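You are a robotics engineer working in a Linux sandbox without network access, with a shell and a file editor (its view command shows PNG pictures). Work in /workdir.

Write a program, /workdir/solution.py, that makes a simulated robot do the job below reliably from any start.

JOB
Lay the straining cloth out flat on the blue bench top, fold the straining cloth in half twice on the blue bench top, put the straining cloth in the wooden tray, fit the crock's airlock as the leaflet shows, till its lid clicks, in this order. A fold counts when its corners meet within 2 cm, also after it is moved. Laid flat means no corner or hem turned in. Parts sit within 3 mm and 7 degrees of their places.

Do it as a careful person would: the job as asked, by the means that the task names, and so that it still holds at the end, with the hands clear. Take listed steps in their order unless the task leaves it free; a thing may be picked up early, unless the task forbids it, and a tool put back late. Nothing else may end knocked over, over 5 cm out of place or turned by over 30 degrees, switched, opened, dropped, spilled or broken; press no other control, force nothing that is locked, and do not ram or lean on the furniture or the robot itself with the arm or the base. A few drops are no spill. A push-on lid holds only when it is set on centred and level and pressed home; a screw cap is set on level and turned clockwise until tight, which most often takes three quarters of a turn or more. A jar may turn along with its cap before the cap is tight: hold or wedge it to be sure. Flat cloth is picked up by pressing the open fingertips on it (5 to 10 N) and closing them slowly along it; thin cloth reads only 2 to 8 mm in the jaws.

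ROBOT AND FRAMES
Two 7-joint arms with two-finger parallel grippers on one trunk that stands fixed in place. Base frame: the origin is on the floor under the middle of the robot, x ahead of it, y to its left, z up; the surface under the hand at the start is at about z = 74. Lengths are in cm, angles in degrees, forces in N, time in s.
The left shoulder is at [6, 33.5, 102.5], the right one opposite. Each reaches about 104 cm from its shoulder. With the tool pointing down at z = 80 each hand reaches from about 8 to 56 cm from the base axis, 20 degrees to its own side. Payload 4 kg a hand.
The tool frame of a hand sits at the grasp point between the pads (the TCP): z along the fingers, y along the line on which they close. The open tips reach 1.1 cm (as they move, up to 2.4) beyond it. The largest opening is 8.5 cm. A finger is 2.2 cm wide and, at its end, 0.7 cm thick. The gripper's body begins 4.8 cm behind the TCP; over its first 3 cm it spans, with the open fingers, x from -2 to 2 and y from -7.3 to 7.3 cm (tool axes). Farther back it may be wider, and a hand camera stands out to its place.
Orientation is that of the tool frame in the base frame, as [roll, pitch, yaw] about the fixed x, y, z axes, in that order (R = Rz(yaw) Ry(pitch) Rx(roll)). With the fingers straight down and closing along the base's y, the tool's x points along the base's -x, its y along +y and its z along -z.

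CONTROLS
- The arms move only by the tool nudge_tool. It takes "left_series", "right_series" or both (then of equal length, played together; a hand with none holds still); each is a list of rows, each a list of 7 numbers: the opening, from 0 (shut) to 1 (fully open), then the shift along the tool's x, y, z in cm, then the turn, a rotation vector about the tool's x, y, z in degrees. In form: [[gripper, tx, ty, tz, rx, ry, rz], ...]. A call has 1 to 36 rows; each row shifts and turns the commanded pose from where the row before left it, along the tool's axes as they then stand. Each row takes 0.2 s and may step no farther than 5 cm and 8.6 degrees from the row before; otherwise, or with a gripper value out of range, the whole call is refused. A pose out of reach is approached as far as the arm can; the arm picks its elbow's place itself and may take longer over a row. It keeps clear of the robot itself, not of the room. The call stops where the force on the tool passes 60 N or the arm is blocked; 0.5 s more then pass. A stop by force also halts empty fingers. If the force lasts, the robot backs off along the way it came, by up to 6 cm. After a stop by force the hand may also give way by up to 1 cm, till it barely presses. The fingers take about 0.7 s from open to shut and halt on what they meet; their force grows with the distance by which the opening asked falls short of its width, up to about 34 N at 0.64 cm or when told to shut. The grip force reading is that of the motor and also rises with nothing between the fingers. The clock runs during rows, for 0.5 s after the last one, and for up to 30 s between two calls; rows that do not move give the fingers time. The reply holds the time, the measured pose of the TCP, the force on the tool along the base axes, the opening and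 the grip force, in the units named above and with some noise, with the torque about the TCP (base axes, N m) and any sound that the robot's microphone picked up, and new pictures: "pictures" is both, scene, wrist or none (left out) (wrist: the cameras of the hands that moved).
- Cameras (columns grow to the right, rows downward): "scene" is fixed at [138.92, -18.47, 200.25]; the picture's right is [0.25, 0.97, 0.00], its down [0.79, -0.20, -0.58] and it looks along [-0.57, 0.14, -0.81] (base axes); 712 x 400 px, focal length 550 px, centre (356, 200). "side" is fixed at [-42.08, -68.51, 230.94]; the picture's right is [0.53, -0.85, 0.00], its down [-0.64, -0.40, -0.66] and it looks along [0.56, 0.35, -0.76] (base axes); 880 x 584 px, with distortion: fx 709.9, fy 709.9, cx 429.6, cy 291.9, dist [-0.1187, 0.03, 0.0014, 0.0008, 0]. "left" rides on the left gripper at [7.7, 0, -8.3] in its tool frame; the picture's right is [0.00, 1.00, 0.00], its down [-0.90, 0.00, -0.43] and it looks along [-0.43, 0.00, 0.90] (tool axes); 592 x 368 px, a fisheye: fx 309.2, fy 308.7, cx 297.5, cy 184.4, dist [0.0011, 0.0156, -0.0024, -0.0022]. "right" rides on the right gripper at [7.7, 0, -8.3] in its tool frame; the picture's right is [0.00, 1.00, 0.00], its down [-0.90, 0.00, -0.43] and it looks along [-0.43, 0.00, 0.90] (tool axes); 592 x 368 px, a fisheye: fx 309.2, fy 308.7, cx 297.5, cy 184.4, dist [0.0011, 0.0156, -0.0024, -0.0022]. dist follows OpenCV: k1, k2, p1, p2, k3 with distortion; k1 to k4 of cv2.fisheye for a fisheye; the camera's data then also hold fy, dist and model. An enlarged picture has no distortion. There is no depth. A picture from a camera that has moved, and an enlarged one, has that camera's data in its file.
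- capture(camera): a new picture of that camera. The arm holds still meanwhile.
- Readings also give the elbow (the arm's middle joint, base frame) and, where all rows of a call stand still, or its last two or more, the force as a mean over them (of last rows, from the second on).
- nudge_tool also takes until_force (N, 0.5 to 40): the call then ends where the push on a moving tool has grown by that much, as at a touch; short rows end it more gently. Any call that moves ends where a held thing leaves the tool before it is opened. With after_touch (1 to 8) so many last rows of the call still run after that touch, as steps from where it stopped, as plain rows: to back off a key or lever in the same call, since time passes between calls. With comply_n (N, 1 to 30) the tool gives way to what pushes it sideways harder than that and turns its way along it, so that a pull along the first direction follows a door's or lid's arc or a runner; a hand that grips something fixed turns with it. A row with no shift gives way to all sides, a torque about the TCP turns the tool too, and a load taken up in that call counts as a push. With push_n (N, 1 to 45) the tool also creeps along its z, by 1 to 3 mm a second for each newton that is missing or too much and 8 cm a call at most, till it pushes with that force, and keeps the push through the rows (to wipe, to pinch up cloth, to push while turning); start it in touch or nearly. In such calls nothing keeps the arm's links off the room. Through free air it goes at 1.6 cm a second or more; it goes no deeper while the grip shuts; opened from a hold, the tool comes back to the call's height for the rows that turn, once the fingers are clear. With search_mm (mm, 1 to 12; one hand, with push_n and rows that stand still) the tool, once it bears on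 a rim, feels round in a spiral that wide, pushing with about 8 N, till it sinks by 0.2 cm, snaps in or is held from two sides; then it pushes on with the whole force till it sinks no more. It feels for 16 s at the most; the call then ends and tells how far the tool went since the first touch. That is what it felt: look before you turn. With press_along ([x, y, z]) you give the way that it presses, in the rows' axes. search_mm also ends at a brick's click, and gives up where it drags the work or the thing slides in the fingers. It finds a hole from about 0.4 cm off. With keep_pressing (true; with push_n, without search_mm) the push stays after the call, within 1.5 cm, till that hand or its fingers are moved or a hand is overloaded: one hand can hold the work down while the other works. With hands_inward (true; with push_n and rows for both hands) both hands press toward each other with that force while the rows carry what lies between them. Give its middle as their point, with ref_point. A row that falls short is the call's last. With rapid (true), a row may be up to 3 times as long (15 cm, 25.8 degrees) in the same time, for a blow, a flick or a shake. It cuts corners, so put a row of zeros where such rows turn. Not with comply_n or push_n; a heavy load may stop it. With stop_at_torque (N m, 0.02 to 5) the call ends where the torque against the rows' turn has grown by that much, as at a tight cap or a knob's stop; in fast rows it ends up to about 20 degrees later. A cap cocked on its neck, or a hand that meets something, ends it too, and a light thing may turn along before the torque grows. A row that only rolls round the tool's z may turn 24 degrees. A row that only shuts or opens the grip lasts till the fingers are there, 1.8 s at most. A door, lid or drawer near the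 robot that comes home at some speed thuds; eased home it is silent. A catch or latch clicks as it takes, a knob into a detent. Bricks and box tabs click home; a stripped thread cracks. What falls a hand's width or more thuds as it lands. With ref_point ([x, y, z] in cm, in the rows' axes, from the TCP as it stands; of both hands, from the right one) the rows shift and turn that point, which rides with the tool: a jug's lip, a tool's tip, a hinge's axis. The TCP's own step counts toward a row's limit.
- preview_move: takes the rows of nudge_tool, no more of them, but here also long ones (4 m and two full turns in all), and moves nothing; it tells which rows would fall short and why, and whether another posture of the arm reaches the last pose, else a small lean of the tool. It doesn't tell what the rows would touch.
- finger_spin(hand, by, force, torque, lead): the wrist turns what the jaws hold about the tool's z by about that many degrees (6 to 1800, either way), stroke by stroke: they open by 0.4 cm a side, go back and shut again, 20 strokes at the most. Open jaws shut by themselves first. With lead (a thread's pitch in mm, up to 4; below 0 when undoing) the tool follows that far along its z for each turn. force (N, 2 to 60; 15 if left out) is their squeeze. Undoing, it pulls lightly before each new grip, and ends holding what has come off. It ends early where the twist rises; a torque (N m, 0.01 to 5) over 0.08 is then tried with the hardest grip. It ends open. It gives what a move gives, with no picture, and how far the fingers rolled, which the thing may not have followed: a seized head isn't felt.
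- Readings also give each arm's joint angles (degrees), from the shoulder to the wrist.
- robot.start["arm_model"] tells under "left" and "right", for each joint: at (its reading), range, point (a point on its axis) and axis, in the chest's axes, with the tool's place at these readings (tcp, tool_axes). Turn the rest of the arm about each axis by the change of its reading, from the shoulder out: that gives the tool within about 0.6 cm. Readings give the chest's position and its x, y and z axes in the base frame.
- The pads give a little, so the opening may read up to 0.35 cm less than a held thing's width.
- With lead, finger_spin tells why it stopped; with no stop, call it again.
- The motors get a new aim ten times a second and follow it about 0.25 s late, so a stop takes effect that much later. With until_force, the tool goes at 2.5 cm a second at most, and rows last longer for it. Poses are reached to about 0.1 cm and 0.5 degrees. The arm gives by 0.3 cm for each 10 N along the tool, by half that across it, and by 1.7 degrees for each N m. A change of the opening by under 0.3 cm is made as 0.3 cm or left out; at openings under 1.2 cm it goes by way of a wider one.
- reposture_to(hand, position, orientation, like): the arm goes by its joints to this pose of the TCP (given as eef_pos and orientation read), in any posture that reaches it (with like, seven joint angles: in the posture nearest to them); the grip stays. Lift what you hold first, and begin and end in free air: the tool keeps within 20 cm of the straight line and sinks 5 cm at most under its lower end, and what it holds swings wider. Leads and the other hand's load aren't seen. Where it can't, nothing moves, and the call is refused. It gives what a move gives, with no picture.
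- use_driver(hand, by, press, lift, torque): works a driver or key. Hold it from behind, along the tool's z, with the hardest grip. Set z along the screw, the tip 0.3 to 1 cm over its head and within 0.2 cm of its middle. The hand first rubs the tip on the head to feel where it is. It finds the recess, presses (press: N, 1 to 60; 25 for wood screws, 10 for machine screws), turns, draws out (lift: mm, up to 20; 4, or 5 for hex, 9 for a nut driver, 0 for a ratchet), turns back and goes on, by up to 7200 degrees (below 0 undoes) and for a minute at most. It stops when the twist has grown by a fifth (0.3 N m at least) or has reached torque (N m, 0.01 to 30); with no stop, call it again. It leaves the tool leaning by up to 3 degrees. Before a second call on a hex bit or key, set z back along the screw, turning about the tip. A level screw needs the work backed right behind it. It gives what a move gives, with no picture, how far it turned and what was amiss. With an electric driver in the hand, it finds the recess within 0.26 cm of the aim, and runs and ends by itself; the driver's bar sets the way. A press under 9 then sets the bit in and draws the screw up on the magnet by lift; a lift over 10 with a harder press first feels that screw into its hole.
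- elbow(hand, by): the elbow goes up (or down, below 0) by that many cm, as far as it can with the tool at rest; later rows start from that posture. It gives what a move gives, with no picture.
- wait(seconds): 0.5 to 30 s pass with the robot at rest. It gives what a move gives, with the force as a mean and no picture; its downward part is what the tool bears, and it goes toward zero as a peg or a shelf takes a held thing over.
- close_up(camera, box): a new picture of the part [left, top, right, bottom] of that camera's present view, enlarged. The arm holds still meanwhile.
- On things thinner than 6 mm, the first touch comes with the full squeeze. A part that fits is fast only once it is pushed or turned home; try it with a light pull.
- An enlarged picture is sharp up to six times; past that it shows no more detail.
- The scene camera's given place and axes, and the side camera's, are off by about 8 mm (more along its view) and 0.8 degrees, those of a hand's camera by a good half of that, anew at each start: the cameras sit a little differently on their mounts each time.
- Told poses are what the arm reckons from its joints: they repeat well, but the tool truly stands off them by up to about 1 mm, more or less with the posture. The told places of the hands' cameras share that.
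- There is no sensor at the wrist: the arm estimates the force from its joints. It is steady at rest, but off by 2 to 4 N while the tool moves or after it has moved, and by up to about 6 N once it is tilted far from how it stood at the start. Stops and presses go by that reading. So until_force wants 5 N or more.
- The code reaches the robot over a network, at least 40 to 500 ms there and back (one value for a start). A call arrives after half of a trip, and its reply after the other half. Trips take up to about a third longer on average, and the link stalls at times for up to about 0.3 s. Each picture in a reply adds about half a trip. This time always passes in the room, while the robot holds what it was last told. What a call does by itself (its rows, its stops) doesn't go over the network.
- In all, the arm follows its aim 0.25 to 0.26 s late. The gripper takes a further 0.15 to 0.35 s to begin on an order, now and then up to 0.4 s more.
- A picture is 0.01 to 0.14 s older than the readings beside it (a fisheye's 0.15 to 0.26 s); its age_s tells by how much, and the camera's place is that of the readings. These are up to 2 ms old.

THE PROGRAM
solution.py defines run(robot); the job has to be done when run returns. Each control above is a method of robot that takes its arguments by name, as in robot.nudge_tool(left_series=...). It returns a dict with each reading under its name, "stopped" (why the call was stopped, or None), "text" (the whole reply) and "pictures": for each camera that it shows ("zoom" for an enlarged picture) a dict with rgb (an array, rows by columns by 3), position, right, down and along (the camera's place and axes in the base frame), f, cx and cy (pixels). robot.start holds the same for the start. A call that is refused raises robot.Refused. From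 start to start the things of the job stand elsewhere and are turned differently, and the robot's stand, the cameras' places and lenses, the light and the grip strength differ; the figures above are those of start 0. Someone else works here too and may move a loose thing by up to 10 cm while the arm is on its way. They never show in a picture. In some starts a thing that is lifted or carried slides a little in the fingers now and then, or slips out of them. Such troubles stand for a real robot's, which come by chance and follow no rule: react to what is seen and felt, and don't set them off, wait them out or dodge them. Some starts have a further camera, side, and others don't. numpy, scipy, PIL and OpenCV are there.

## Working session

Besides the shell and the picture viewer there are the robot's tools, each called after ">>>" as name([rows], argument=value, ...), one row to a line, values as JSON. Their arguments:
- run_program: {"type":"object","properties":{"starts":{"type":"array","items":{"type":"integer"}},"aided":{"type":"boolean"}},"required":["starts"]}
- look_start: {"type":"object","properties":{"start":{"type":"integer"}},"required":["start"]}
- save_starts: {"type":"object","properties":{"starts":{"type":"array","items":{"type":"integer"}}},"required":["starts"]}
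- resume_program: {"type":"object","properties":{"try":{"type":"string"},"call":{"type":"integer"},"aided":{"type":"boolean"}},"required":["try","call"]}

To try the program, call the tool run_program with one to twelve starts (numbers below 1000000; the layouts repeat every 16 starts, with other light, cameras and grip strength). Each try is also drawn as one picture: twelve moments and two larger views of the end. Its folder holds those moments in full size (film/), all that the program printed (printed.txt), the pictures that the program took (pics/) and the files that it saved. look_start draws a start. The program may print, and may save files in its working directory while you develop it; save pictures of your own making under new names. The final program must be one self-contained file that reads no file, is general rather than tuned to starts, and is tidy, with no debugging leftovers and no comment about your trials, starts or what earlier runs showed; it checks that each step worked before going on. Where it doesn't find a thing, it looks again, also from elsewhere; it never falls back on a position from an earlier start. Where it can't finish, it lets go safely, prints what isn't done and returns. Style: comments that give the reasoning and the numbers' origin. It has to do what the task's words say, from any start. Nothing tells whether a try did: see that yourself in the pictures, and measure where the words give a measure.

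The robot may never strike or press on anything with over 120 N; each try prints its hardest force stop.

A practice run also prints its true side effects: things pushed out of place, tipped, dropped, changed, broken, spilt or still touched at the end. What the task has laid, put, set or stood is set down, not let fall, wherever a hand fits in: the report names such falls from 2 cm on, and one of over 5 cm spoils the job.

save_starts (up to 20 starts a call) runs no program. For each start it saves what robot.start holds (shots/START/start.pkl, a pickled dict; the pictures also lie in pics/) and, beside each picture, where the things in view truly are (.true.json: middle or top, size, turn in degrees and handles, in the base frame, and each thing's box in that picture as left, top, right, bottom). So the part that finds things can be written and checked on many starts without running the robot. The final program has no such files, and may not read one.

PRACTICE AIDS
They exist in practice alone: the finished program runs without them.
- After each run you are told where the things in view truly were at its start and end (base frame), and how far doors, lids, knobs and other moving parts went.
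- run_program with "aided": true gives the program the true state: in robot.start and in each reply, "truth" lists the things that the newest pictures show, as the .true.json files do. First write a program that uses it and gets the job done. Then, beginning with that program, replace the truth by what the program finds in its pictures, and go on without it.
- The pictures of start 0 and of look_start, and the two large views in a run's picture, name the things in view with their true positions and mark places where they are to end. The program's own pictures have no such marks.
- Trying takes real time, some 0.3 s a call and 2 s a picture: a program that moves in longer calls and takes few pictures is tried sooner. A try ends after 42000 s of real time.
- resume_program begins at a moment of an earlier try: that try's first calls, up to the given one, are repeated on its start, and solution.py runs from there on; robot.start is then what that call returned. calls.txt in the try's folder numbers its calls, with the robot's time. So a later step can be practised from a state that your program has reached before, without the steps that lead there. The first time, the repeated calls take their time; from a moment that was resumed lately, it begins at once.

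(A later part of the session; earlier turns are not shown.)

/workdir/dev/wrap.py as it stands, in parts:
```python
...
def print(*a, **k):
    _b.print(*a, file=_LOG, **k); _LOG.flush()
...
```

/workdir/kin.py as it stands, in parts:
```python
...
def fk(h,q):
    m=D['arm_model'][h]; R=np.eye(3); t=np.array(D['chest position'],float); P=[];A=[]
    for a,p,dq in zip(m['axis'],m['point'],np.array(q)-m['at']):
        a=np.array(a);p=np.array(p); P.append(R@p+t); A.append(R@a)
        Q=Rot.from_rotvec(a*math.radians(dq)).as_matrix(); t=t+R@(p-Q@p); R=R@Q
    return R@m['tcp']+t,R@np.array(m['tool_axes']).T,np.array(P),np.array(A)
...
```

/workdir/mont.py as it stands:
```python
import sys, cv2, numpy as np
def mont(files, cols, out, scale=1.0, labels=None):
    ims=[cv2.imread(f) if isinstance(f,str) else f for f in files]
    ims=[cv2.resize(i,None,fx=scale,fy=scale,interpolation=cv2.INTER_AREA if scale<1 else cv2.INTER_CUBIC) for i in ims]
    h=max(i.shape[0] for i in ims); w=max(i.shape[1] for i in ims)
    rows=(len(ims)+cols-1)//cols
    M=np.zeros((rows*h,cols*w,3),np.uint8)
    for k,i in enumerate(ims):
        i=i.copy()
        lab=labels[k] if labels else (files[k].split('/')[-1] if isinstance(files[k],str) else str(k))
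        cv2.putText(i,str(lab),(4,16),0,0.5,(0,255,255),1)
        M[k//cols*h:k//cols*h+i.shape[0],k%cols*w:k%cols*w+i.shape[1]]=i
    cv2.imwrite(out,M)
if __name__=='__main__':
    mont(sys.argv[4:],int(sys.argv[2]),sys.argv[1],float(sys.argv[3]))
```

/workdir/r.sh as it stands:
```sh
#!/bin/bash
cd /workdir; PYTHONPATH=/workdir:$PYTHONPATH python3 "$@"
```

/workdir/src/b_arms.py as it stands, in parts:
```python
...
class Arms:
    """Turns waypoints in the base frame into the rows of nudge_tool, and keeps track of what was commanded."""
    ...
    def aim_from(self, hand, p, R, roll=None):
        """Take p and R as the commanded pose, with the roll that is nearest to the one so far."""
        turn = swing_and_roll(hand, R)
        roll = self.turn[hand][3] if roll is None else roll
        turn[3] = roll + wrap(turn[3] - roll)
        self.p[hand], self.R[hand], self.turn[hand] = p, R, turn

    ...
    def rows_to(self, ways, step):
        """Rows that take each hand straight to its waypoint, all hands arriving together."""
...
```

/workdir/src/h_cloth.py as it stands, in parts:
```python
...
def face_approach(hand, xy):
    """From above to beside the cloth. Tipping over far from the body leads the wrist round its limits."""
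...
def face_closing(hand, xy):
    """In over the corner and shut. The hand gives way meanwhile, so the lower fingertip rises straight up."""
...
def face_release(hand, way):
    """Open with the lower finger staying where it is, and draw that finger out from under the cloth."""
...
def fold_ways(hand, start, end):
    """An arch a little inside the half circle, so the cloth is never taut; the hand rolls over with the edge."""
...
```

```bash
cd /workdir; sed -n 1,200p runs/015_start4/log.txt | cut -c1-250 | sed -n 18,150p
```

```text
  #17 capture whole<see_tray<move_tray
  #18 t39.9 see_cloth<lay_flat<put_cloth_away | l p[49.0, 31.0, 102.0] F[1, -1, 0] g8.51/0 J[-20, 21, -32, 89, 12, 73, -14] | r p[56.0, -14.1, 115.2] F[1, 0, -1] g8.51/0 J[23, 28, 32, 58, 140, -98, -89]
  #19 close_up enlarged<see_cloth<lay_flat
SEEN open 0.28 None 
     TRUE [[48.2, 7.1, 74.1], [43.9, -2.7, 75.1], [55.7, -9.5, 74.1], [66.9, 6.8, 74.1]] top 80.8 open 0.29
  #20 t45.0 pinch<pinch_pass<open_further | l p[65.8, 8.1, 86.3] F[1, -2, 1] g5.04/0 J[29, 59, 0, 46, 15, 79, -108] | r p[56.3, -6.4, 86.3] F[1, -2, 0] g4.99/0 J[14, 34, -19, 115, 107, 8, -101]
  #21 t46.3 pinch<pinch_pass<open_further | l p[65.8, 8.1, 78.8] F[0, -1, 1] g5.04/0 J[29, 63, -2, 50, 17, 71, -111] | r p[56.3, -6.3, 78.8] F[0, -1, 0] g4.99/0 J[3, 49, -35, 116, 130, 25, -116]
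  #22 t47.4 pinch<pinch_pass<open_further | l p[65.8, 8.1, 76.8] F[1, -1, 1] g5.04/0 J[29, 65, -2, 51, 17, 69, -112] | r p[56.3, -6.4, 76.8] F[-1, 0, 1] g4.99/0 J[2, 52, -36, 116, 133, 28, -117]
  #23 t51.5 pinch<pinch_pass<open_further | l p[63.4, 8.4, 76.7] F[2, -2, 7] g0.32/11 J[29, 61, -2, 59, 17, 64, -113] | r p[55.2, -4.4, 77.0] F[2, -4, 8] g0.19/37 J[5, 53, -37, 117, 131, 31, -118]
  #24 t52.4 pinch<pinch_pass<open_further | l p[63.4, 8.4, 76.8] F[1, -1, 5] g0.29/11 J[29, 61, -2, 59, 17, 64, -113] | r p[55.1, -4.3, 77.0] F[1, -2, 4] g0.19/36 J[5, 52, -37, 117, 131, 31, -118]
  #25 t55.4 squeeze<pinch<pinch_pass | l p[63.4, 8.4, 76.8] F[2, -1, 1] g0.24/36 J[29, 61, -2, 59, 17, 65, -113]
  #26 t60.3 pinch_pass<open_further<lay_flat | l p[46.8, -10.0, 115.2] F[1, -1, 0] g0.24/36 J[31, 36, -31, 42, 12, 93, -53] | r p[46.7, -25.7, 115.3] F[1, -1, -1] g0.19/37 J[47, 19, 66, 74, 153, -100, -166]
  #27 t64.3 pinch_pass<open_further<lay_flat | l p[46.7, -3.4, 115.3] F[0, -4, 0] g0.24/36 J[21, 28, -32, 55, 8, 89, -47] | r p[46.7, -32.4, 115.1] F[0, 3, -1] g0.19/36 J[36, 20, 66, 74, 152, -102, -155] | stopped in row 16 (right hand): the force on
  #28 capture peek<pinch_pass<open_further
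PEEK taut TRUE [[41.7, -17.1, 82.5], [46.5, -36.8, 98.4], [44.0, -32.9, 110.9], [48.0, -3.9, 111.2]] top 117.6 open 0.13
  #29 t69.0 pinch_pass<open_further<lay_flat | l p[33.9, -3.8, 90.4] F[2, -1, -1] g0.24/37 J[27, 28, -30, 103, 11, 44, -60] | r p[33.9, -32.0, 90.6] F[0, 0, 0] g0.19/36 J[21, 10, 34, 128, 159, -48, -152]
  #30 t74.9 pinch_pass<open_further<lay_flat | l p[75.3, -3.6, 77.0] F[2, -2, 1] g0.24/36 J[16, 72, -26, 41, 17, 52, -28] | r p[75.7, -31.9, 77.0] F[0, 0, -1] g0.19/36 J[5, 69, 28, 42, 142, -74, -162]
  #31 t77.0 let_go<pinch_pass<open_further | l p[75.3, -1.8, 82.9] F[2, -4, -1] g3.44/0 J[14, 67, -28, 41, 18, 57, -28] | r p[75.7, -33.6, 83.0] F[1, -1, -2] g3.39/0 J[3, 66, 30, 38, 142, -81, -163]
  #32 t80.9 see_cloth<lay_flat<put_cloth_away | l p[49.1, 31.1, 101.9] F[1, -1, -1] g8.51/0 J[-20, 21, -31, 89, 11, 73, -13] | r p[56.0, -33.4, 115.3] F[0, -1, -1] g8.51/0 J[-10, 29, 11, 53, 150, -105, -76]
  #33 close_up enlarged<see_cloth<lay_flat
SEEN open 0.67 angle 31.0 size [38.5 34.4] gaps [ 0.3  0.1 15.7  8.6] sides [-0.2 -0.4  0.  -1.7] spill 0.4 corners [[45.1, -12.4], [61.6, -42.4], [94.4, -22.9], [76.7, 6.6]] 
     TRUE [[45.5, -11.9, 74.5], [61.6, -42.3, 74.1], [71.3, -32.5, 74.1], [77.8, -2.3, 74.1]] top 78.8 open 0.65
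  #34 t86.2 slide<slide_to_edge<face_pass | l p[53.0, -12.4, 79.4] F[-1, -2, 0] g0.00/29 J[30, 57, -23, 68, 18, 50, -69] | r p[64.8, -35.5, 79.5] F[-1, 0, 0] g0.00/28 J[5, 56, 26, 69, 146, -67, -137]
  #35 t87.5 slide<slide_to_edge<face_pass | l p[53.0, -12.4, 77.2] F[0, 0, 0] g0.00/30 J[31, 59, -23, 68, 19, 48, -69] | r p[64.9, -35.5, 77.4] F[-1, -1, 0] g0.00/28 J[5, 58, 26, 69, 146, -65, -136]
  #36 t93.8 slide<slide_to_edge<face_pass | l p[42.0, -7.1, 76.5] F[4, -3, 6] g0.00/29 J[25, 52, -31, 92, 25, 37, -48] | r p[40.0, -32.8, 76.5] F[3, -1, 5] g0.00/28 J[10, 36, 25, 130, 120, -29, -128]
  #37 t95.1 slide<slide_to_edge<face_pass | l p[41.7, -7.0, 81.2] F[0, -1, 0] g0.00/29 J[23, 48, -33, 91, 22, 43, -47] | r p[39.8, -32.8, 81.4] F[0, 1, -1] g0.00/28 J[17, 30, 34, 128, 132, -37, -140]
  #38 capture peek<slide<slide_to_edge
PEEK slid TRUE [[35.6, -3.1, 73.2], [35.0, -36.5, 71.2], [67.0, -37.5, 74.1], [74.1, -4.6, 74.1]] top 75.8 open 0.91
  #39 t101.0 take_corners<face_pass<open_further | l p[34.0, 0.0, 74.3] F[-2, -2, -1] g6.53/0 J[-38, 106, -57, 133, 4, -22, 25] | r p[34.2, -39.8, 74.4] F[-1, -1, 1] g6.53/0 J[-44, 71, 16, 104, 130, -84, -84]
  #40 t101.9 take_corners<face_pass<open_further | l p[34.0, 0.0, 74.4] F[-3, -2, -1] g6.53/0 J[-38, 106, -57, 133, 3, -22, 25]
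  #41 t106.2 take_corners<face_pass<open_further | l p[35.1, -2.9, 75.0] F[0, -4, -2] g0.16/36 J[-32, 105, -60, 131, 2, -25, 23] | r p[35.2, -36.8, 75.0] F[0, 0, 1] g0.19/36 J[-41, 69, 14, 108, 128, -81, -84]
  #42 capture peek<take_corners<face_pass
PEEK faced TRUE [[35.5, -2.7, 75.0], [35.5, -35.5, 74.5], [67.1, -37.5, 74.1], [73.4, -4.2, 74.1]] top 75.7 open 0.92
  #43 t109.8 face_pass<open_further<lay_flat | l p[39.1, -1.0, 97.9] F[0, -5, -1] g0.16/37 J[-29, 47, -59, 118, -53, 31, -52] | r p[38.9, -34.7, 96.4] F[0, 1, 0] g0.19/36 J[-8, 50, 52, 102, 129, -117, -175] | right hand out of reach, approached as fa
  #44 t110.7 face_pass<open_further<lay_flat | r p[38.9, -34.7, 96.4] F[0, 1, 0] g0.19/36 J[-8, 50, 52, 102, 129, -117, -175]
  #45 t111.6 face_pass<open_further<lay_flat | r p[38.9, -34.7, 96.4] F[0, 1, 0] g0.19/36 J[-8, 50, 52, 102, 129, -117, -175] | right hand out of reach, approached as far as the arm can: row 1 (row 1: joint 6, 7 at its end (1 is at the shoulder); sho
  #46 t112.5 face_pass<open_further<lay_flat | r p[38.7, -34.7, 96.5] F[1, 1, 0] g0.19/37 J[-7, 50, 52, 103, 129, -117, -175] | right hand out of reach, approached as far as the arm can: row 1 (row 1: joint 6, 7 at its end (1 is at the shoulder); sho
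Laying the cloth flat: the right hand did not get where it should
  #47 t115.9 lay_down<lay_flat<put_cloth_away | l p[38.6, -5.3, 122.4] F[0, -3, 0] g0.16/36 J[27, 29, -46, 42, 17, 106, -61] | r p[39.0, -30.5, 122.5] F[0, 0, -1] g0.19/36 J[42, 4, 53, 72, 166, -108, -173]
  #48 t121.2 lay_down<lay_flat<put_cloth_away | l p[68.6, -5.1, 79.4] F[-1, 0, 0] g0.16/36 J[16, 70, -37, 44, 29, 62, -39] | r p[69.1, -30.3, 79.3] F[0, 0, -1] g0.19/36 J[15, 62, 42, 62, 131, -73, -152]
  #49 t124.0 let_go<lay_down<lay_flat | l p[68.6, -3.4, 85.4] F[2, -1, -1] g3.36/0 J[14, 65, -40, 44, 28, 67, -39] | r p[69.1, -32.0, 85.2] F[0, -1, 0] g3.39/0 J[13, 58, 42, 58, 134, -79, -154]
  #50 t127.7 rest<lay_down<lay_flat | l p[48.8, 31.2, 101.8] F[0, -2, 0] g8.51/0 J[-31, 25, -49, 89, 19, 75, -20] | r p[49.0, -31.1, 101.9] F[0, 0, -1] g8.51/0 J[48, 30, 72, 91, 151, -81, -153]
  #51 t138.2 straighten<rest<lay_down | r p[49.0, -31.0, 102.0] F[0, -1, -1] g8.51/0 J[2, 18, -2, 89, 1, 72, -3]
  #52 t139.9 rest<lay_down<lay_flat | l p[48.7, 31.2, 101.8] F[1, 0, 0] g8.51/0 J[-31, 25, -48, 89, 19, 75, -20] | r p[49.0, -31.0, 102.1] F[0, 0, -1] g8.51/0 J[1, 18, -2, 90, 0, 72, -3]
  #53 t143.5 see_cloth<lay_flat<put_cloth_away | l p[48.8, 31.3, 101.8] F[1, 0, 0] g8.51/0 J[-31, 25, -48, 89, 19, 75, -20] | r p[56.1, -33.4, 115.2] F[-1, -1, -1] g8.51/0 J[-26, 31, -21, 53, -15, 101, 94]
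  #54 close_up enlarged<see_cloth<lay_flat
SEEN open 0.51 angle 9.5 size [38.5 34.4] gaps [21.4 16.9  0.2  0.1] sides [ 0.   0.1 -0.1 -0.1] spill 0.8 corners [[31.3, -7.8], [37.0, -41.7], [75.1, -35.2], [69.1, -1.4]] 
     TRUE [[64.3, -2.9, 74.4], [68.3, -34.4, 74.2], [53.6, -37.8, 74.1], [53.2, -3.9, 75.6]] top 77.1 open 0.51
  #55 t148.0 pinch<pinch_pass<open_further | l p[67.7, -4.1, 86.0] F[0, -3, 0] g5.04/0 J[19, 60, -37, 53, 42, 63, -38] | r p[73.3, -32.1, 86.3] F[-1, -1, 0] g5.04/0 J[-4, 50, -3, 66, -8, 52, 37]
  #56 t149.3 pinch<pinch_pass<open_further | l p[67.7, -4.1, 78.6] F[0, -1, 0] g5.04/0 J[19, 65, -36, 57, 46, 55, -41] | r p[73.3, -32.0, 79.0] F[2, -1, 1] g5.04/0 J[-5, 55, -3, 69, -8, 43, 39]
  #57 t150.4 pinch<pinch_pass<open_further | l p[67.6, -4.0, 76.6] F[2, -2, -1] g5.04/0 J[19, 67, -34, 58, 46, 53, -42] | r p[73.3, -32.1, 76.8] F[1, -1, 1] g5.04/0 J[-5, 57, -4, 70, -9, 41, 39]
  #58 t154.6 pinch<pinch_pass<open_further | l p[67.1, -6.4, 76.7] F[2, 0, 8] g0.35/36 J[22, 67, -34, 55, 46, 54, -44] | r p[72.2, -30.0, 76.8] F[1, -2, 7] g0.35/36 J[-3, 56, -3, 74, -8, 38, 37]
  #59 t155.5 pinch<pinch_pass<open_further | l p[67.1, -6.4, 76.8] F[3, 0, 4] g0.35/36 J[22, 67, -34, 55, 46, 54, -44] | r p[72.1, -30.0, 76.8] F[2, -1, 3] g0.35/36 J[-3, 56, -3, 73, -8, 38, 37]
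  #60 t158.8 pinch_pass<open_further<lay_flat | l p[46.9, -5.7, 114.9] F[0, -3, -3] g0.32/36 J[22, 37, -46, 44, 21, 98, -55] | r p[46.7, -30.2, 115.0] F[1, -1, -1] g0.35/37 J[-1, 13, 4, 74, -11, 94, 4]
  #61 t160.3 pinch_pass<open_further<lay_flat | l p[46.8, -5.2, 114.9] F[-1, -3, 0] g0.35/36 J[21, 36, -46, 46, 20, 97, -54] | r p[46.8, -30.9, 115.1] F[0, 2, 0] g0.35/37 J[-2, 13, 4, 74, -12, 94, 6] | stopped in row 4 (right hand): the force on the 
  #62 capture peek<pinch_pass<open_further
PEEK taut TRUE [[45.1, -5.9, 116.5], [42.3, -32.7, 111.5], [42.7, -37.4, 87.7], [44.0, -3.8, 84.8]] top 116.5 open 0.15
  #63 t163.8 pinch_pass<open_further<lay_flat | l p[33.9, -5.4, 90.5] F[0, 0, 1] g0.32/36 J[21, 33, -42, 101, 22, 47, -71] | r p[33.8, -30.2, 90.4] F[0, -1, 0] g0.35/36 J[-3, 9, 3, 129, -16, 44, 17]
  #64 t169.1 pinch_pass<open_further<lay_flat | l p[75.3, -5.1, 77.2] F[0, -1, 2] g0.32/36 J[14, 74, -39, 43, 33, 51, -36] | r p[75.7, -30.3, 77.1] F[0, -1, 1] g0.35/36 J[-1, 68, 5, 42, -17, 69, 9]
  #65 t171.9 let_go<pinch_pass<open_further | l p[75.3, -3.4, 83.1] F[1, -3, 0] g3.44/0 J[12, 68, -40, 43, 31, 55, -35] | r p[75.7, -32.0, 82.9] F[0, 0, 0] g3.36/0 J[-2, 64, 5, 39, -16, 76, 8]
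  #66 t176.6 see_cloth<lay_flat<put_cloth_away | l p[49.1, 31.1, 102.0] F[1, 0, -1] g8.48/0 J[-30, 25, -48, 88, 19, 75, -20] | r p[56.0, -33.4, 115.2] F[0, 0, -1] g8.48/0 J[-24, 30, -17, 53, -17, 101, 96]
  #67 close_up enlarged<see_cloth<lay_flat
SEEN open 0.78 angle -2.5 size [38.5 34.4] gaps [0.3 0.5 8.7 7.7] sides [ 0.3 -0.8  0.  -0.1] spill 0.3 corners [[47.4, -0.9], [46.5, -35.5], [84.2, -36.9], [85.7, -2.5]] 
     TRUE [[73.8, -4.5, 78.8], [70.0, -33.0, 74.5], [46.9, -34.9, 74.1], [48.0, -0.9, 75.7]] top 78.8 open 0.76
  #68 t181.4 slide<slide_to_edge<face_pass | l p[53.8, -5.2, 79.5] F[1, -2, 0] g0.00/27 J[16, 58, -38, 74, 30, 52, -54] | r p[53.2, -31.6, 79.4] F[-1, 0, 1] g0.00/29 J[-4, 41, 1, 100, -17, 41, 17]
  #69 t182.7 slide<slide_to_edge<face_pass | l p[53.7, -5.1, 77.3] F[1, -2, -1] g0.00/27 J[16, 60, -37, 75, 31, 50, -54] | r p[53.2, -31.6, 77.2] F[0, -1, 0] g0.00/29 J[-4, 43, 1, 101, -18, 38, 18]
  #70 t186.6 slide<slide_to_edge<face_pass | l p[40.7, -5.1, 76.5] F[2, -1, 4] g0.00/28 J[24, 49, -31, 100, 31, 31, -71] | r p[41.2, -31.1, 76.5] F[1, 0, 3] g0.00/29 J[-10, 36, -5, 124, -20, 22, 26]
  #71 t187.7 slide<slide_to_edge<face_pass | l p[40.5, -5.0, 81.2] F[0, 0, -1] g0.00/27 J[22, 44, -34, 98, 27, 38, -68] | r p[41.1, -31.2, 81.5] F[0, -1, 0] g0.00/29 J[-8, 29, -2, 123, -18, 31, 23]
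  #72 capture peek<slide<slide_to_edge
PEEK slid TRUE [[61.3, -4.1, 79.2], [57.9, -33.2, 74.3], [34.9, -34.7, 73.6], [34.0, -1.2, 73.7]] top 79.2 open 0.76
  #73 t193.7 take_corners<face_pass<open_further | l p[34.1, 2.0, 74.3] F[-1, -3, -1] g6.53/0 J[-41, 103, -54, 134, 11, -20, 18] | r p[34.3, -38.3, 74.4] F[0, -1, 0] g6.48/0 J[-56, 70, -3, 106, -40, 70, 85]
  #74 t197.8 take_corners<face_pass<open_further | l p[35.2, -1.2, 74.9] F[-1, -6, 0] g0.19/8 J[-34, 103, -57, 132, 9, -23, 16] | r p[35.3, -35.0, 75.2] F[1, 4, 5] g0.19/37 J[-54, 69, -6, 110, -43, 66, 85]
  #75 t200.3 squeeze<take_corners<face_pass | l p[35.2, -1.1, 74.8] F[-1, -4, -1] g0.19/36 J[-35, 103, -57, 132, 10, -22, 16]
  #76 capture peek<take_corners<face_pass
PEEK faced TRUE [[61.2, -4.1, 79.2], [57.8, -33.2, 74.3], [34.8, -34.8, 75.1], [34.0, -0.7, 75.0]] top 79.2 open 0.78
  #77 t203.7 face_pass<open_further<lay_flat | l p[39.2, -1.0, 97.9] F[-2, -7, -1] g0.16/36 J[-31, 50, -63, 118, -47, 28, -58] | r p[39.3, -34.9, 98.0] F[0, 2, 0] g0.19/36 J[-28, 40, 18, 101, -44, 102, -19]
  #78 t207.2 face_pass<open_further<lay_flat | l p[34.0, -1.1, 90.0] F[-1, -8, -2] g0.16/37 J[-29, 62, -67, 129, -52, 6, -45] | r p[34.0, -34.8, 90.1] F[0, 3, 1] g0.19/36 J[-34, 43, 12, 112, -39, 86, -10]
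  #79 t213.1 face_pass<open_further<lay_flat | l p[75.4, -2.0, 77.2] F[0, -4, -1] g0.16/36 J[17, 71, 4, 43, -40, 56, -148] | r p[75.6, -33.9, 77.6] F[-1, 4, 5] g0.19/36 J[-7, 72, 26, 44, -60, 79, -116]
  #80 capture peek<let_go_of_faces<face_pass
PEEK down TRUE [[38.1, -1.3, 74.4], [38.7, -35.7, 74.1], [75.9, -33.6, 77.5], [76.1, -2.0, 78.0]] top 78.0 open 0.99
  #81 t216.9 let_go_of_faces<face_pass<open_further | l p[74.8, 0.8, 91.2] F[1, -4, 0] g1.95/0 J[16, 58, 6, 45, -38, 64, -151] | r p[74.8, -36.8, 91.5] F[0, 1, 0] g2.00/0 J[-9, 61, 26, 41, -56, 89, -122]
  #82 t221.8 rest<let_go_of_faces<face_pass | l p[48.8, 31.1, 101.8] F[2, -3, -2] g8.51/0 J[-8, 19, -14, 90, 5, 72, -7] | r p[48.9, -31.2, 102.0] F[0, 0, -1] g8.51/0 J[10, 18, 11, 90, -4, 72, 2]
  #83 t222.7 rest<let_go_of_faces<face_pass | l p[48.8, 31.1, 101.8] F[1, -2, -2] g8.51/0 J[-8, 19, -14, 90, 5, 72, -7] | r p[48.9, -31.2, 101.9] F[0, 0, -1] g8.51/0 J[10, 18, 11, 90, -4, 72, 1]
  #84 t226.2 see_cloth<lay_flat<put_cloth_away | l p[48.8, 31.1, 101.8] F[1, -2, -2] g8.51/0 J[-8, 19, -14, 90, 5, 72, -7] | r p[56.0, -33.7, 115.1] F[0, 0, 0] g8.51/0 J[-19, 30, -6, 54, -22, 102, 100]
  #85 close_up enlarged<see_cloth<lay_flat
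SEEN open 1.02 angle 1.0 size [38.5 34.4] gaps [0.  0.2 0.2 0.3] sides [-0.2  0.4 -0.1  0.9] spill 0.9 corners [[38.0, -2.0], [38.5, -36.2], [77.3, -35.6], [77.4, -1.3]] 
     TRUE [[38.2, -1.3, 74.4], [38.7, -35.7, 74.1], [77.6, -35.1, 74.1], [77.8, -1.1, 74.1]] top 74.9 open 1.0
  #86 t230.8 slide<slide_to_edge<fold_twice | l p[44.5, -6.0, 79.3] F[0, -3, 0] g0.00/29 J[31, 46, -17, 92, 8, 37, -48] | r p[44.9, -32.3, 79.4] F[0, 0, 0] g0.00/29 J[-3, 34, 6, 116, -25, 34, 30]
  #87 t232.1 slide<slide_to_edge<fold_twice | l p[44.4, -5.9, 77.0] F[1, -3, 0] g0.00/29 J[31, 48, -16, 92, 8, 34, -49] | r p[44.9, -32.3, 77.2] F[0, -1, 0] g0.00/29 J[-4, 37, 4, 117, -26, 30, 32]
  #88 t234.8 slide<slide_to_edge<fold_twice | l p[40.8, -6.2, 76.6] F[3, -2, 4] g0.00/30 J[34, 46, -16, 98, 8, 30, -51] | r p[40.8, -32.2, 76.5] F[2, 0, 4] g0.00/28 J[-8, 36, 1, 125, -29, 23, 35]
  #89 t235.9 slide<slide_to_edge<fold_twice | l p[40.6, -6.1, 81.3] F[0, -2, 0] g0.00/29 J[33, 42, -17, 96, 7, 37, -50] | r p[40.6, -32.3, 81.3] F[0, 1, -1] g0.00/28 J[-4, 28, 5, 124, -25, 32, 30]
  #90 capture peek<slide<slide_to_edge
PEEK slid TRUE [[34.6, -1.8, 72.6], [36.0, -35.6, 71.9], [73.4, -36.0, 74.1], [73.9, -2.0, 74.1]] top 74.5 open 0.98
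  #91 t240.3 see_cloth<see<at_edge | l p[48.8, 31.1, 101.8] F[-1, -1, -2] g8.51/0 J[-7, 19, -12, 90, 4, 72, -6] | r p[55.8, -34.3, 115.2] F[0, 0, 1] g8.51/0 J[-18, 30, -4, 53, -24, 103, 101]
  #92 close_up enlarged<see_cloth<see
SEEN open 0.96 angle 0.0 size [38.5 34.4] gaps [1.7 0.1 0.2 0.3] sides [-0.2 -1.9  0.1  0.2] spill 0.3 corners [[36.0, -2.3], [37.9, -36.4], [74.4, -36.6], [74.7, -2.1]] 
     TRUE [[34.7, -1.8, 72.6], [36.0, -35.6, 71.9], [73.4, -36.0, 74.1], [73.9, -2.0, 74.1]] top 74.5 open 0.98
  #93 t245.2 slide<slide_to_edge<at_edge | l p[42.4, -6.4, 79.4] F[0, -2, -2] g0.00/29 J[34, 44, -15, 94, 6, 35, -48] | r p[44.2, -32.4, 79.4] F[0, -1, 0] g0.00/25 J[-2, 34, 8, 118, -28, 33, 33]
  #94 t246.5 slide<slide_to_edge<at_edge | l p[42.4, -6.3, 77.2] F[0, -2, -2] g0.00/28 J[34, 46, -14, 95, 6, 32, -48] | r p[44.2, -32.4, 77.2] F[1, 0, 0] g0.00/26 J[-3, 37, 6, 118, -30, 29, 34]
  #95 t249.0 slide<slide_to_edge<at_edge | l p[39.9, -6.6, 76.5] F[3, -1, 6] g0.00/29 J[37, 46, -13, 99, 6, 28, -51] | r p[41.6, -32.2, 76.5] F[2, -1, 5] g0.00/26 J[-5, 36, 4, 124, -31, 25, 37]
  #96 t250.1 slide<slide_to_edge<at_edge | l p[39.8, -6.5, 81.3] F[1, -1, -1] g0.00/28 J[36, 41, -14, 98, 5, 35, -50] | r p[41.4, -32.4, 81.4] F[1, -1, 0] g0.00/26 J[-2, 29, 8, 122, -26, 33, 32]
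  #97 capture peek<slide<slide_to_edge
PEEK slid TRUE [[35.4, -1.9, 69.2], [37.2, -35.5, 69.5], [70.8, -36.3, 74.1], [71.4, -2.2, 74.1]] top 74.8 open 0.89
  #98 t254.6 see_cloth<see<at_edge | l p[48.8, 31.2, 101.8] F[1, 0, -2] g8.51/0 J[-2, 18, -6, 90, 2, 72, -4] | r p[55.9, -35.0, 115.2] F[1, 0, 1] g8.48/0 J[-17, 30, 1, 53, -26, 104, 103]
  #99 close_up enlarged<see_cloth<see
SEEN open 0.88 angle -0.5 size [38.5 34.4] gaps [4.7 5.  0.2 0.3] sides [-0.3 -0.1  0.   0. ] spill 0.1 corners [[33.0, -2.2], [32.7, -36.3], [71.1, -36.7], [71.6, -2.3]] 
     TRUE [[35.4, -1.9, 69.2], [37.0, -35.5, 69.5], [70.8, -36.3, 74.1], [71.4, -2.2, 74.1]] top 74.8 open 0.89
  #100 t260.2 slide<slide_to_edge<at_edge | l p[64.9, -6.3, 79.3] F[1, -2, 1] g0.00/29 J[27, 66, -10, 43, 0, 66, -30] | r p[64.7, -32.6, 79.6] F[0, 0, 0] g0.00/26 J[5, 53, 20, 74, -30, 60, 24]
  #101 t261.5 slide<slide_to_edge<at_edge | l p[64.8, -6.3, 77.1] F[1, -1, 0] g0.00/30 J[27, 67, -10, 44, 0, 64, -30] | r p[64.7, -32.6, 77.4] F[0, 0, 0] g0.00/26 J[5, 55, 19, 75, -31, 57, 24]
  #102 t264.0 slide<slide_to_edge<at_edge | l p[66.4, -6.2, 76.6] F[0, 0, 4] g0.00/29 J[26, 68, -10, 44, 0, 62, -29] | r p[66.2, -32.2, 76.6] F[-2, 0, 4] g0.00/26 J[5, 57, 19, 71, -31, 58, 24]
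  #103 t265.8 slide<slide_to_edge<at_edge | l p[66.3, -6.1, 81.0] F[2, -2, -2] g0.00/29 J[26, 65, -10, 42, 0, 66, -30] | r p[66.2, -32.2, 81.2] F[0, 0, 0] g0.00/26 J[5, 53, 19, 69, -29, 63, 22]
  #104 capture peek<slide<slide_to_edge
PEEK slid TRUE [[35.3, -1.6, 70.9], [36.4, -35.7, 70.9], [72.4, -35.9, 74.1], [72.8, -2.2, 74.1]] top 74.5 open 0.93
  #105 t271.0 see_cloth<see<at_edge | l p[49.0, 31.1, 101.8] F[1, -1, 0] g8.51/0 J[-2, 19, -6, 89, 2, 72, -4] | r p[55.9, -35.0, 115.0] F[0, 0, 0] g8.51/0 J[-18, 30, -1, 53, -25, 103, 102]
  #106 close_up enlarged<see_cloth<see
SEEN open 0.92 angle 0.0 size [38.5 34.4] gaps [3.2 3.2 0.2 0.3] sides [ 0.1 -0.1 -0.4  0.2] spill 0.3 corners [[34.6, -2.1], [34.6, -36.6], [73.0, -36.4], [73.3, -2.3]] 
     TRUE [[35.3, -1.6, 70.9], [36.4, -35.7, 70.9], [72.4, -35.9, 74.1], [72.8, -2.2, 74.1]] top 74.5 open 0.93
  #107 t279.1 take_corners<grip_at_edge<fold | l p[34.4, 0.6, 74.3] F[-1, -4, 0] g6.53/0 J[-48, 123, -70, 133, -44, -32, 80] | r p[34.3, -39.3, 74.3] F[0, -1, 1] g6.53/0 J[-48, 70, 10, 105, -47, 79, 93]
  #108 t283.2 take_corners<grip_at_edge<fold | l p[35.4, -2.5, 75.0] F[0, -8, 2] g0.35/16 J[-39, 118, -70, 131, -31, -29, 62] | r p[35.3, -36.2, 74.9] F[0, 3, 1] g0.24/15 J[-45, 69, 8, 108, -50, 76, 93]
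  #109 t286.8 squeeze<take_corners<grip_at_edge | l p[35.3, -2.7, 75.3] F[-1, -6, 1] g0.29/36 J[-39, 118, -70, 131, -31, -28, 63] | r p[35.3, -36.2, 74.9] F[0, 0, 2] g0.24/36 J[-45, 69, 8, 108, -50, 76, 93]
  #110 capture peek<take_corners<grip_at_edge
PEEK faced TRUE [[35.3, -3.3, 75.0], [35.7, -35.1, 74.4], [71.7, -35.8, 74.1], [72.6, -1.8, 74.1]] top 75.6 open 0.94
  #111 t290.9 fold<fold_twice<put_cloth_away | l p[54.2, -2.6, 93.1] F[-2, -7, -2] g0.29/36 J[-27, 88, -96, 96, -122, -41, 25] | r p[53.8, -36.0, 93.0] F[-1, 1, 1] g0.19/36 J[-19, 53, 24, 81, -60, 103, -40]
  #112 t294.8 fold<fold_twice<put_cloth_away | l p[72.4, -3.7, 77.4] F[-1, -5, 4] g0.29/36 J[1, 86, -75, 41, -131, -63, -6] | r p[72.2, -35.0, 77.2] F[0, 2, 4] g0.19/36 J[-5, 74, 37, 42, -65, 89, -119]
  #113 capture peek<let_go_of_faces<fold
PEEK down TRUE [[72.7, -4.0, 76.9], [72.2, -34.3, 76.1], [71.3, -35.7, 74.1], [72.9, -1.7, 74.1]] top 77.4 open 0.49
  #114 t298.4 let_go_of_faces<fold<fold_twice | l p[72.0, -0.9, 91.4] F[0, -3, -1] g2.00/0 J[-2, 74, -78, 42, -134, -72, -9] | r p[71.4, -37.7, 91.4] F[0, -2, 0] g2.00/0 J[-6, 62, 39, 43, -62, 97, -121]
  #115 t303.3 rest<let_go_of_faces<fold | l p[49.1, 31.1, 101.7] F[2, -1, 0] g8.48/0 J[-40, 57, -102, 88, -124, -101, 125] | r p[48.9, -31.1, 101.8] F[1, 0, -1] g8.48/0 J[21, 18, 26, 91, -9, 72, 6]
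  #116 t312.9 straighten<rest<let_go_of_faces | l p[49.0, 30.9, 102.0] F[1, -2, 0] g8.48/0 J[1, 18, -2, 90, 0, 72, -3]
  #117 t313.8 rest<let_go_of_faces<fold | l p[49.0, 31.1, 102.0] F[1, -1, 0] g8.51/0 J[1, 18, -2, 89, 1, 72, -3] | r p[49.0, -31.1, 101.9] F[0, 0, -1] g8.48/0 J[21, 18, 26, 91, -9, 72, 6]
  #118 t317.3 see_cloth<see<fold | l p[49.1, 31.1, 102.0] F[1, -1, 0] g8.48/0 J[1, 18, -2, 89, 1, 72, -3] | r p[56.0, -34.9, 115.0] F[-1, -1, 0] g8.48/0 J[-14, 30, 8, 53, -29, 105, 105]
  #119 close_up enlarged<see_cloth<see
SEEN open 0.55 angle -0.5 size [19.25 34.4 ] gaps [0.2 0.  1.4 1. ] sides [0.1 1.3 0.6 1.7] spill 1.7 corners [[54.8, -1.2], [54.6, -35.8], [75.2, -36.3], [75.8, -1.4]] 
```

```bash
cd /workdir; ls runs/015_start4 | grep -v "^rec\|^c[0-9]" ; sed -n 36,42p runs/015_start4/calls.txt | cut -c1-600; grep -A1 "SEEN open 0.55" runs/015_start4/log.txt | cut -c1-200; ls /tmp/layouts.pkl
```

```text
calls.txt
film
film.png
log.txt
pics
printed.txt
solution.py
36 93.8 s nudge_tool
37 95.1 s nudge_tool
38 95.3 s capture
39 101.0 s nudge_tool
40 101.9 s nudge_tool
41 106.2 s nudge_tool
42 106.4 s capture
SEEN open 0.55 angle -0.5 size [19.25 34.4 ] gaps [0.2 0.  1.4 1. ] sides [0.1 1.3 0.6 1.7] spill 1.7 corners [[54.8, -1.2], [54.6, -35.8], [75.2, -36.3], [75.8, -1.4]] 
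     TRUE [[75.2, -1.5, 74.1], [73.6, -34.8, 75.6], [71.2, -35.8, 74.1], [72.9, -2.0, 74.1]] top 75.7 open 0.54
--
SEEN open 0.55 angle -1.0 size [38.5 34.4] gaps [17.8 18.   1.3  1. ] sides [0.  0.1 0.3 0.2] spill 0.4 corners [[37.1, -0.9], [36.5, -35.3], [75.2, -36.0], [75.8, -1.4]] 
     TRUE [[75.2, -1.5, 74.1], [73.6, -34.8, 75.6], [71.2, -35.8, 74.1], [72.9, -2.0, 74.1]] top 75.7 open 0.54
/tmp/layouts.pkl
```

```bash
cd /workdir; python3 t2.py 2>&1 | grep -v "plain\| up "; cat > t4.py <<'E'
from dv import *
import kin
np.set_printoptions(precision=0,suppress=True,linewidth=200)
def ik(h,q,p,R,n=12,b=0.01):
    q=np.array(q,float)
    for i in range(n):
        p0,R0,P,A=kin.fk(h,q); e=np.r_[p-p0,20*Rot.from_matrix(R@R0.T).as_rotvec()]
        if np.linalg.norm(e)<0.02: break
        J=np.r_[np.cross(A,p0-P).T,20*A.T]; Ji=J.T@np.linalg.inv(J@J.T+0.5*np.eye(6))
        dq=Ji@e+(np.eye(7)-Ji@J)@(-np.radians(q)*b); q=q+np.degrees(dq)*min(1,0.3/np.abs(dq).max())
    return q
def elbow_up(h,q):
    p,R=kin.fk(h,q)[:2]
    for i in range(200):
        _,_,P,A=kin.fk(h,q); J=np.r_[np.cross(A,p-P).T,20*A.T]; n=np.linalg.svd(J)[2][-1]
        g=np.cross(A[:3],P[3]-P[:3])[:,2]@n[:3]
        if abs(g)<0.6: break
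        q=ik(h,q+np.sign(g)*n*2,p,R,b=0)
    return q
class A0(Arms):
    def __init__(s,h,q):
        p,R=kin.fk(h,q)[:2]; s.p={};s.R={};s.turn={};s.opening={h:0}; s.aim_from(h,p,R,roll=0); s.q=np.array(q,float); s.h=h
    def run(s,ways,tag=''):
        h=s.h; lo=s.q.copy(); hi=s.q.copy(); ey=-99
        for w in ways:
            p,R=s.p[h],s.R[h]
            for r in s.rows_to({h:w},4.5)[h]:
                p,R=p+R@r[1:4],R@Rot.from_rotvec(r[4:],degrees=True).as_matrix(); s.q=ik(h,s.q,p,R); lo=np.minimum(lo,s.q); hi=np.maximum(hi,s.q); ey=max(ey,kin.fk(h,s.q)[2][3,1])
        print('   %-8s'%tag,s.q,'elbow y max %.0f'%ey,'j4 %d j5 %d..%d j6 %d..%d j7 %d..%d'%(hi[3],lo[4],hi[4],lo[5],hi[5],lo[6],hi[6]))
if __name__=='__main__':
  for edge in (32.2,42.2):
    for y in (-20,-6,7):
        print(edge,y); a=A0('left',[1,18,-2,90,0,72,-3]); xy=np.array([edge-1.45,y]); W=face_approach('left',xy)
        a.run(W[:3],'high'); a.q=elbow_up('left',a.q); print('   up      ',a.q)
        a.run(W[3:]+face_closing('left',xy),'grasp'); F=fold_ways('left',xy,xy+(37,0)); a.run(F,'fold'); a.run(face_release('left',F[-1])+[Arms.REST['left']],'rest')
E
OMP_NUM_THREADS=1 ./r.sh t4.py
```

```text
left true [-43  80 -34 124 -73  29  99]
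     mid [-45.  80. -34. 124. -70.  29.  97.]
right true [-42  70  -6 114 -58  61  90]
     mid [-48.  71. -13. 113. -51.  57.  84.]
left true [ -16   87  -25  141 -125   54  149]
     mid [ -18.   87.  -25.  141. -123.   53.  149.]
right true [-71  70 -14 110 -26  61  77]
     mid [-71.  71. -15. 108. -24.  63.  76.]
left true [-18 114 -70 126  -7 -35  32]
     mid [-20. 115. -70. 127. -10. -35.  36.]
right true [-66  74  -6  82 -28  86  73]
     mid [-62.  74.   2.  80. -33.  91.  77.]
32.2 -20
   high     [-14.  67. -67. 107. -61.   8.  46.] elbow y max 43 j4 106 j5 -61..0 j6 7..72 j7 -18..46
   up       [  24.   43.   -1.  108. -100.   59.   60.]
   grasp    [  40.   71.   -8.  126. -146.   77.  107.] elbow y max 21 j4 130 j5 -147..-100 j6 58..81 j7 59..111
   fold     [  34.   70.    9.   46.  -43.   48. -159.] elbow y max 31 j4 127 j5 -145..-43 j6 24..76 j7 -164..106
   rest     [-3. 18. -8. 89.  3. 72. -5.] elbow y max 34 j4 89 j5 -43..2 j6 46..72 j7 -165..-5
32.2 -6
   high     [-24.  51. -45. 114. -69.  37.  56.] elbow y max 47 j4 114 j5 -68..0 j6 37..72 j7 -3..56
   up       [  5.  41.  -1. 115. -86.  67.  64.]
   grasp    [  14.   77.   -8.  139. -126.   79.  127.] elbow y max 31 j4 141 j5 -129..-85 j6 64..79 j7 64..132
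   fold     [  21.   69.    8.   48.  -44.   64. -153.] elbow y max 38 j4 140 j5 -126..-44 j6 43..79 j7 -153..126
   rest     [ -5.  19. -10.  89.   3.  72.  -6.] elbow y max 35 j4 89 j5 -44..3 j6 63..75 j7 -160..-5
32.2 7
   high     [-33.  46. -29. 113. -58.  58.  56.] elbow y max 50 j4 113 j5 -58..0 j6 57..74 j7 -3..55
   up       [-14.  41.  -2. 114. -69.  74.  65.]
   grasp    [ -21.   79.   -8.  141. -101.   59.  134.] elbow y max 52 j4 140 j5 -105..-68 j6 56..74 j7 64..135
   fold     [  12.   65.   10.   58.  -46.   66. -139.] elbow y max 48 j4 142 j5 -101..-45 j6 52..66 j7 -139..133
   rest     [ -5.  19. -10.  89.   3.  72.  -6.] elbow y max 35 j4 89 j5 -46..3 j6 65..78 j7 -147..-5
42.2 -20
   high     [-13.  66. -65. 105. -61.  10.  45.] elbow y max 42 j4 105 j5 -61..0 j6 10..72 j7 -18..45
   up       [ 23.  44.  -1. 107. -99.  59.  59.]
   grasp    [  30.   69.   -8.  113. -132.   64.   97.] elbow y max 21 j4 117 j5 -133..-99 j6 58..67 j7 58..100
   fold     [  35.   73.   12.   43.  -49.   31. -146.] elbow y max 28 j4 113 j5 -132..-48 j6 31..63 j7 -149..96
   rest     [-0. 18. -4. 89.  1. 72. -4.] elbow y max 34 j4 89 j5 -48..1 j6 29..72 j7 -152..-3
42.2 -6
   high     [-23.  51. -44. 113. -68.  38.  55.] elbow y max 46 j4 112 j5 -67..0 j6 38..72 j7 -3..54
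   up       [  4.  41.  -2. 114. -85.  67.  63.]
   grasp    [   7.   70.  -10.  124. -116.   64.  108.] elbow y max 31 j4 126 j5 -117..-84 j6 62..66 j7 63..110
   fold     [  22.   71.   11.   43.  -48.   51. -144.] elbow y max 36 j4 124 j5 -115..-47 j6 49..67 j7 -147..107
   rest     [-3. 18. -7. 89.  2. 72. -5.] elbow y max 34 j4 89 j5 -47..2 j6 50..72 j7 -150..-4
42.2 7
   high     [-32.  46. -29. 112. -58.  59.  55.] elbow y max 50 j4 111 j5 -57..0 j6 58..74 j7 -3..55
   up       [-13.  42.  -1. 112. -69.  75.  64.]
   grasp    [-19.  71. -12. 125. -92.  56. 107.] elbow y max 48 j4 125 j5 -95..-68 j6 55..74 j7 63..108
   fold     [  11.   71.   11.   43.  -48.   63. -138.] elbow y max 46 j4 125 j5 -91..-47 j6 54..77 j7 -142..107
   rest     [-3. 18. -8. 89.  3. 72. -5.] elbow y max 34 j4 89 j5 -47..2 j6 61..72 j7 -142..-5
```

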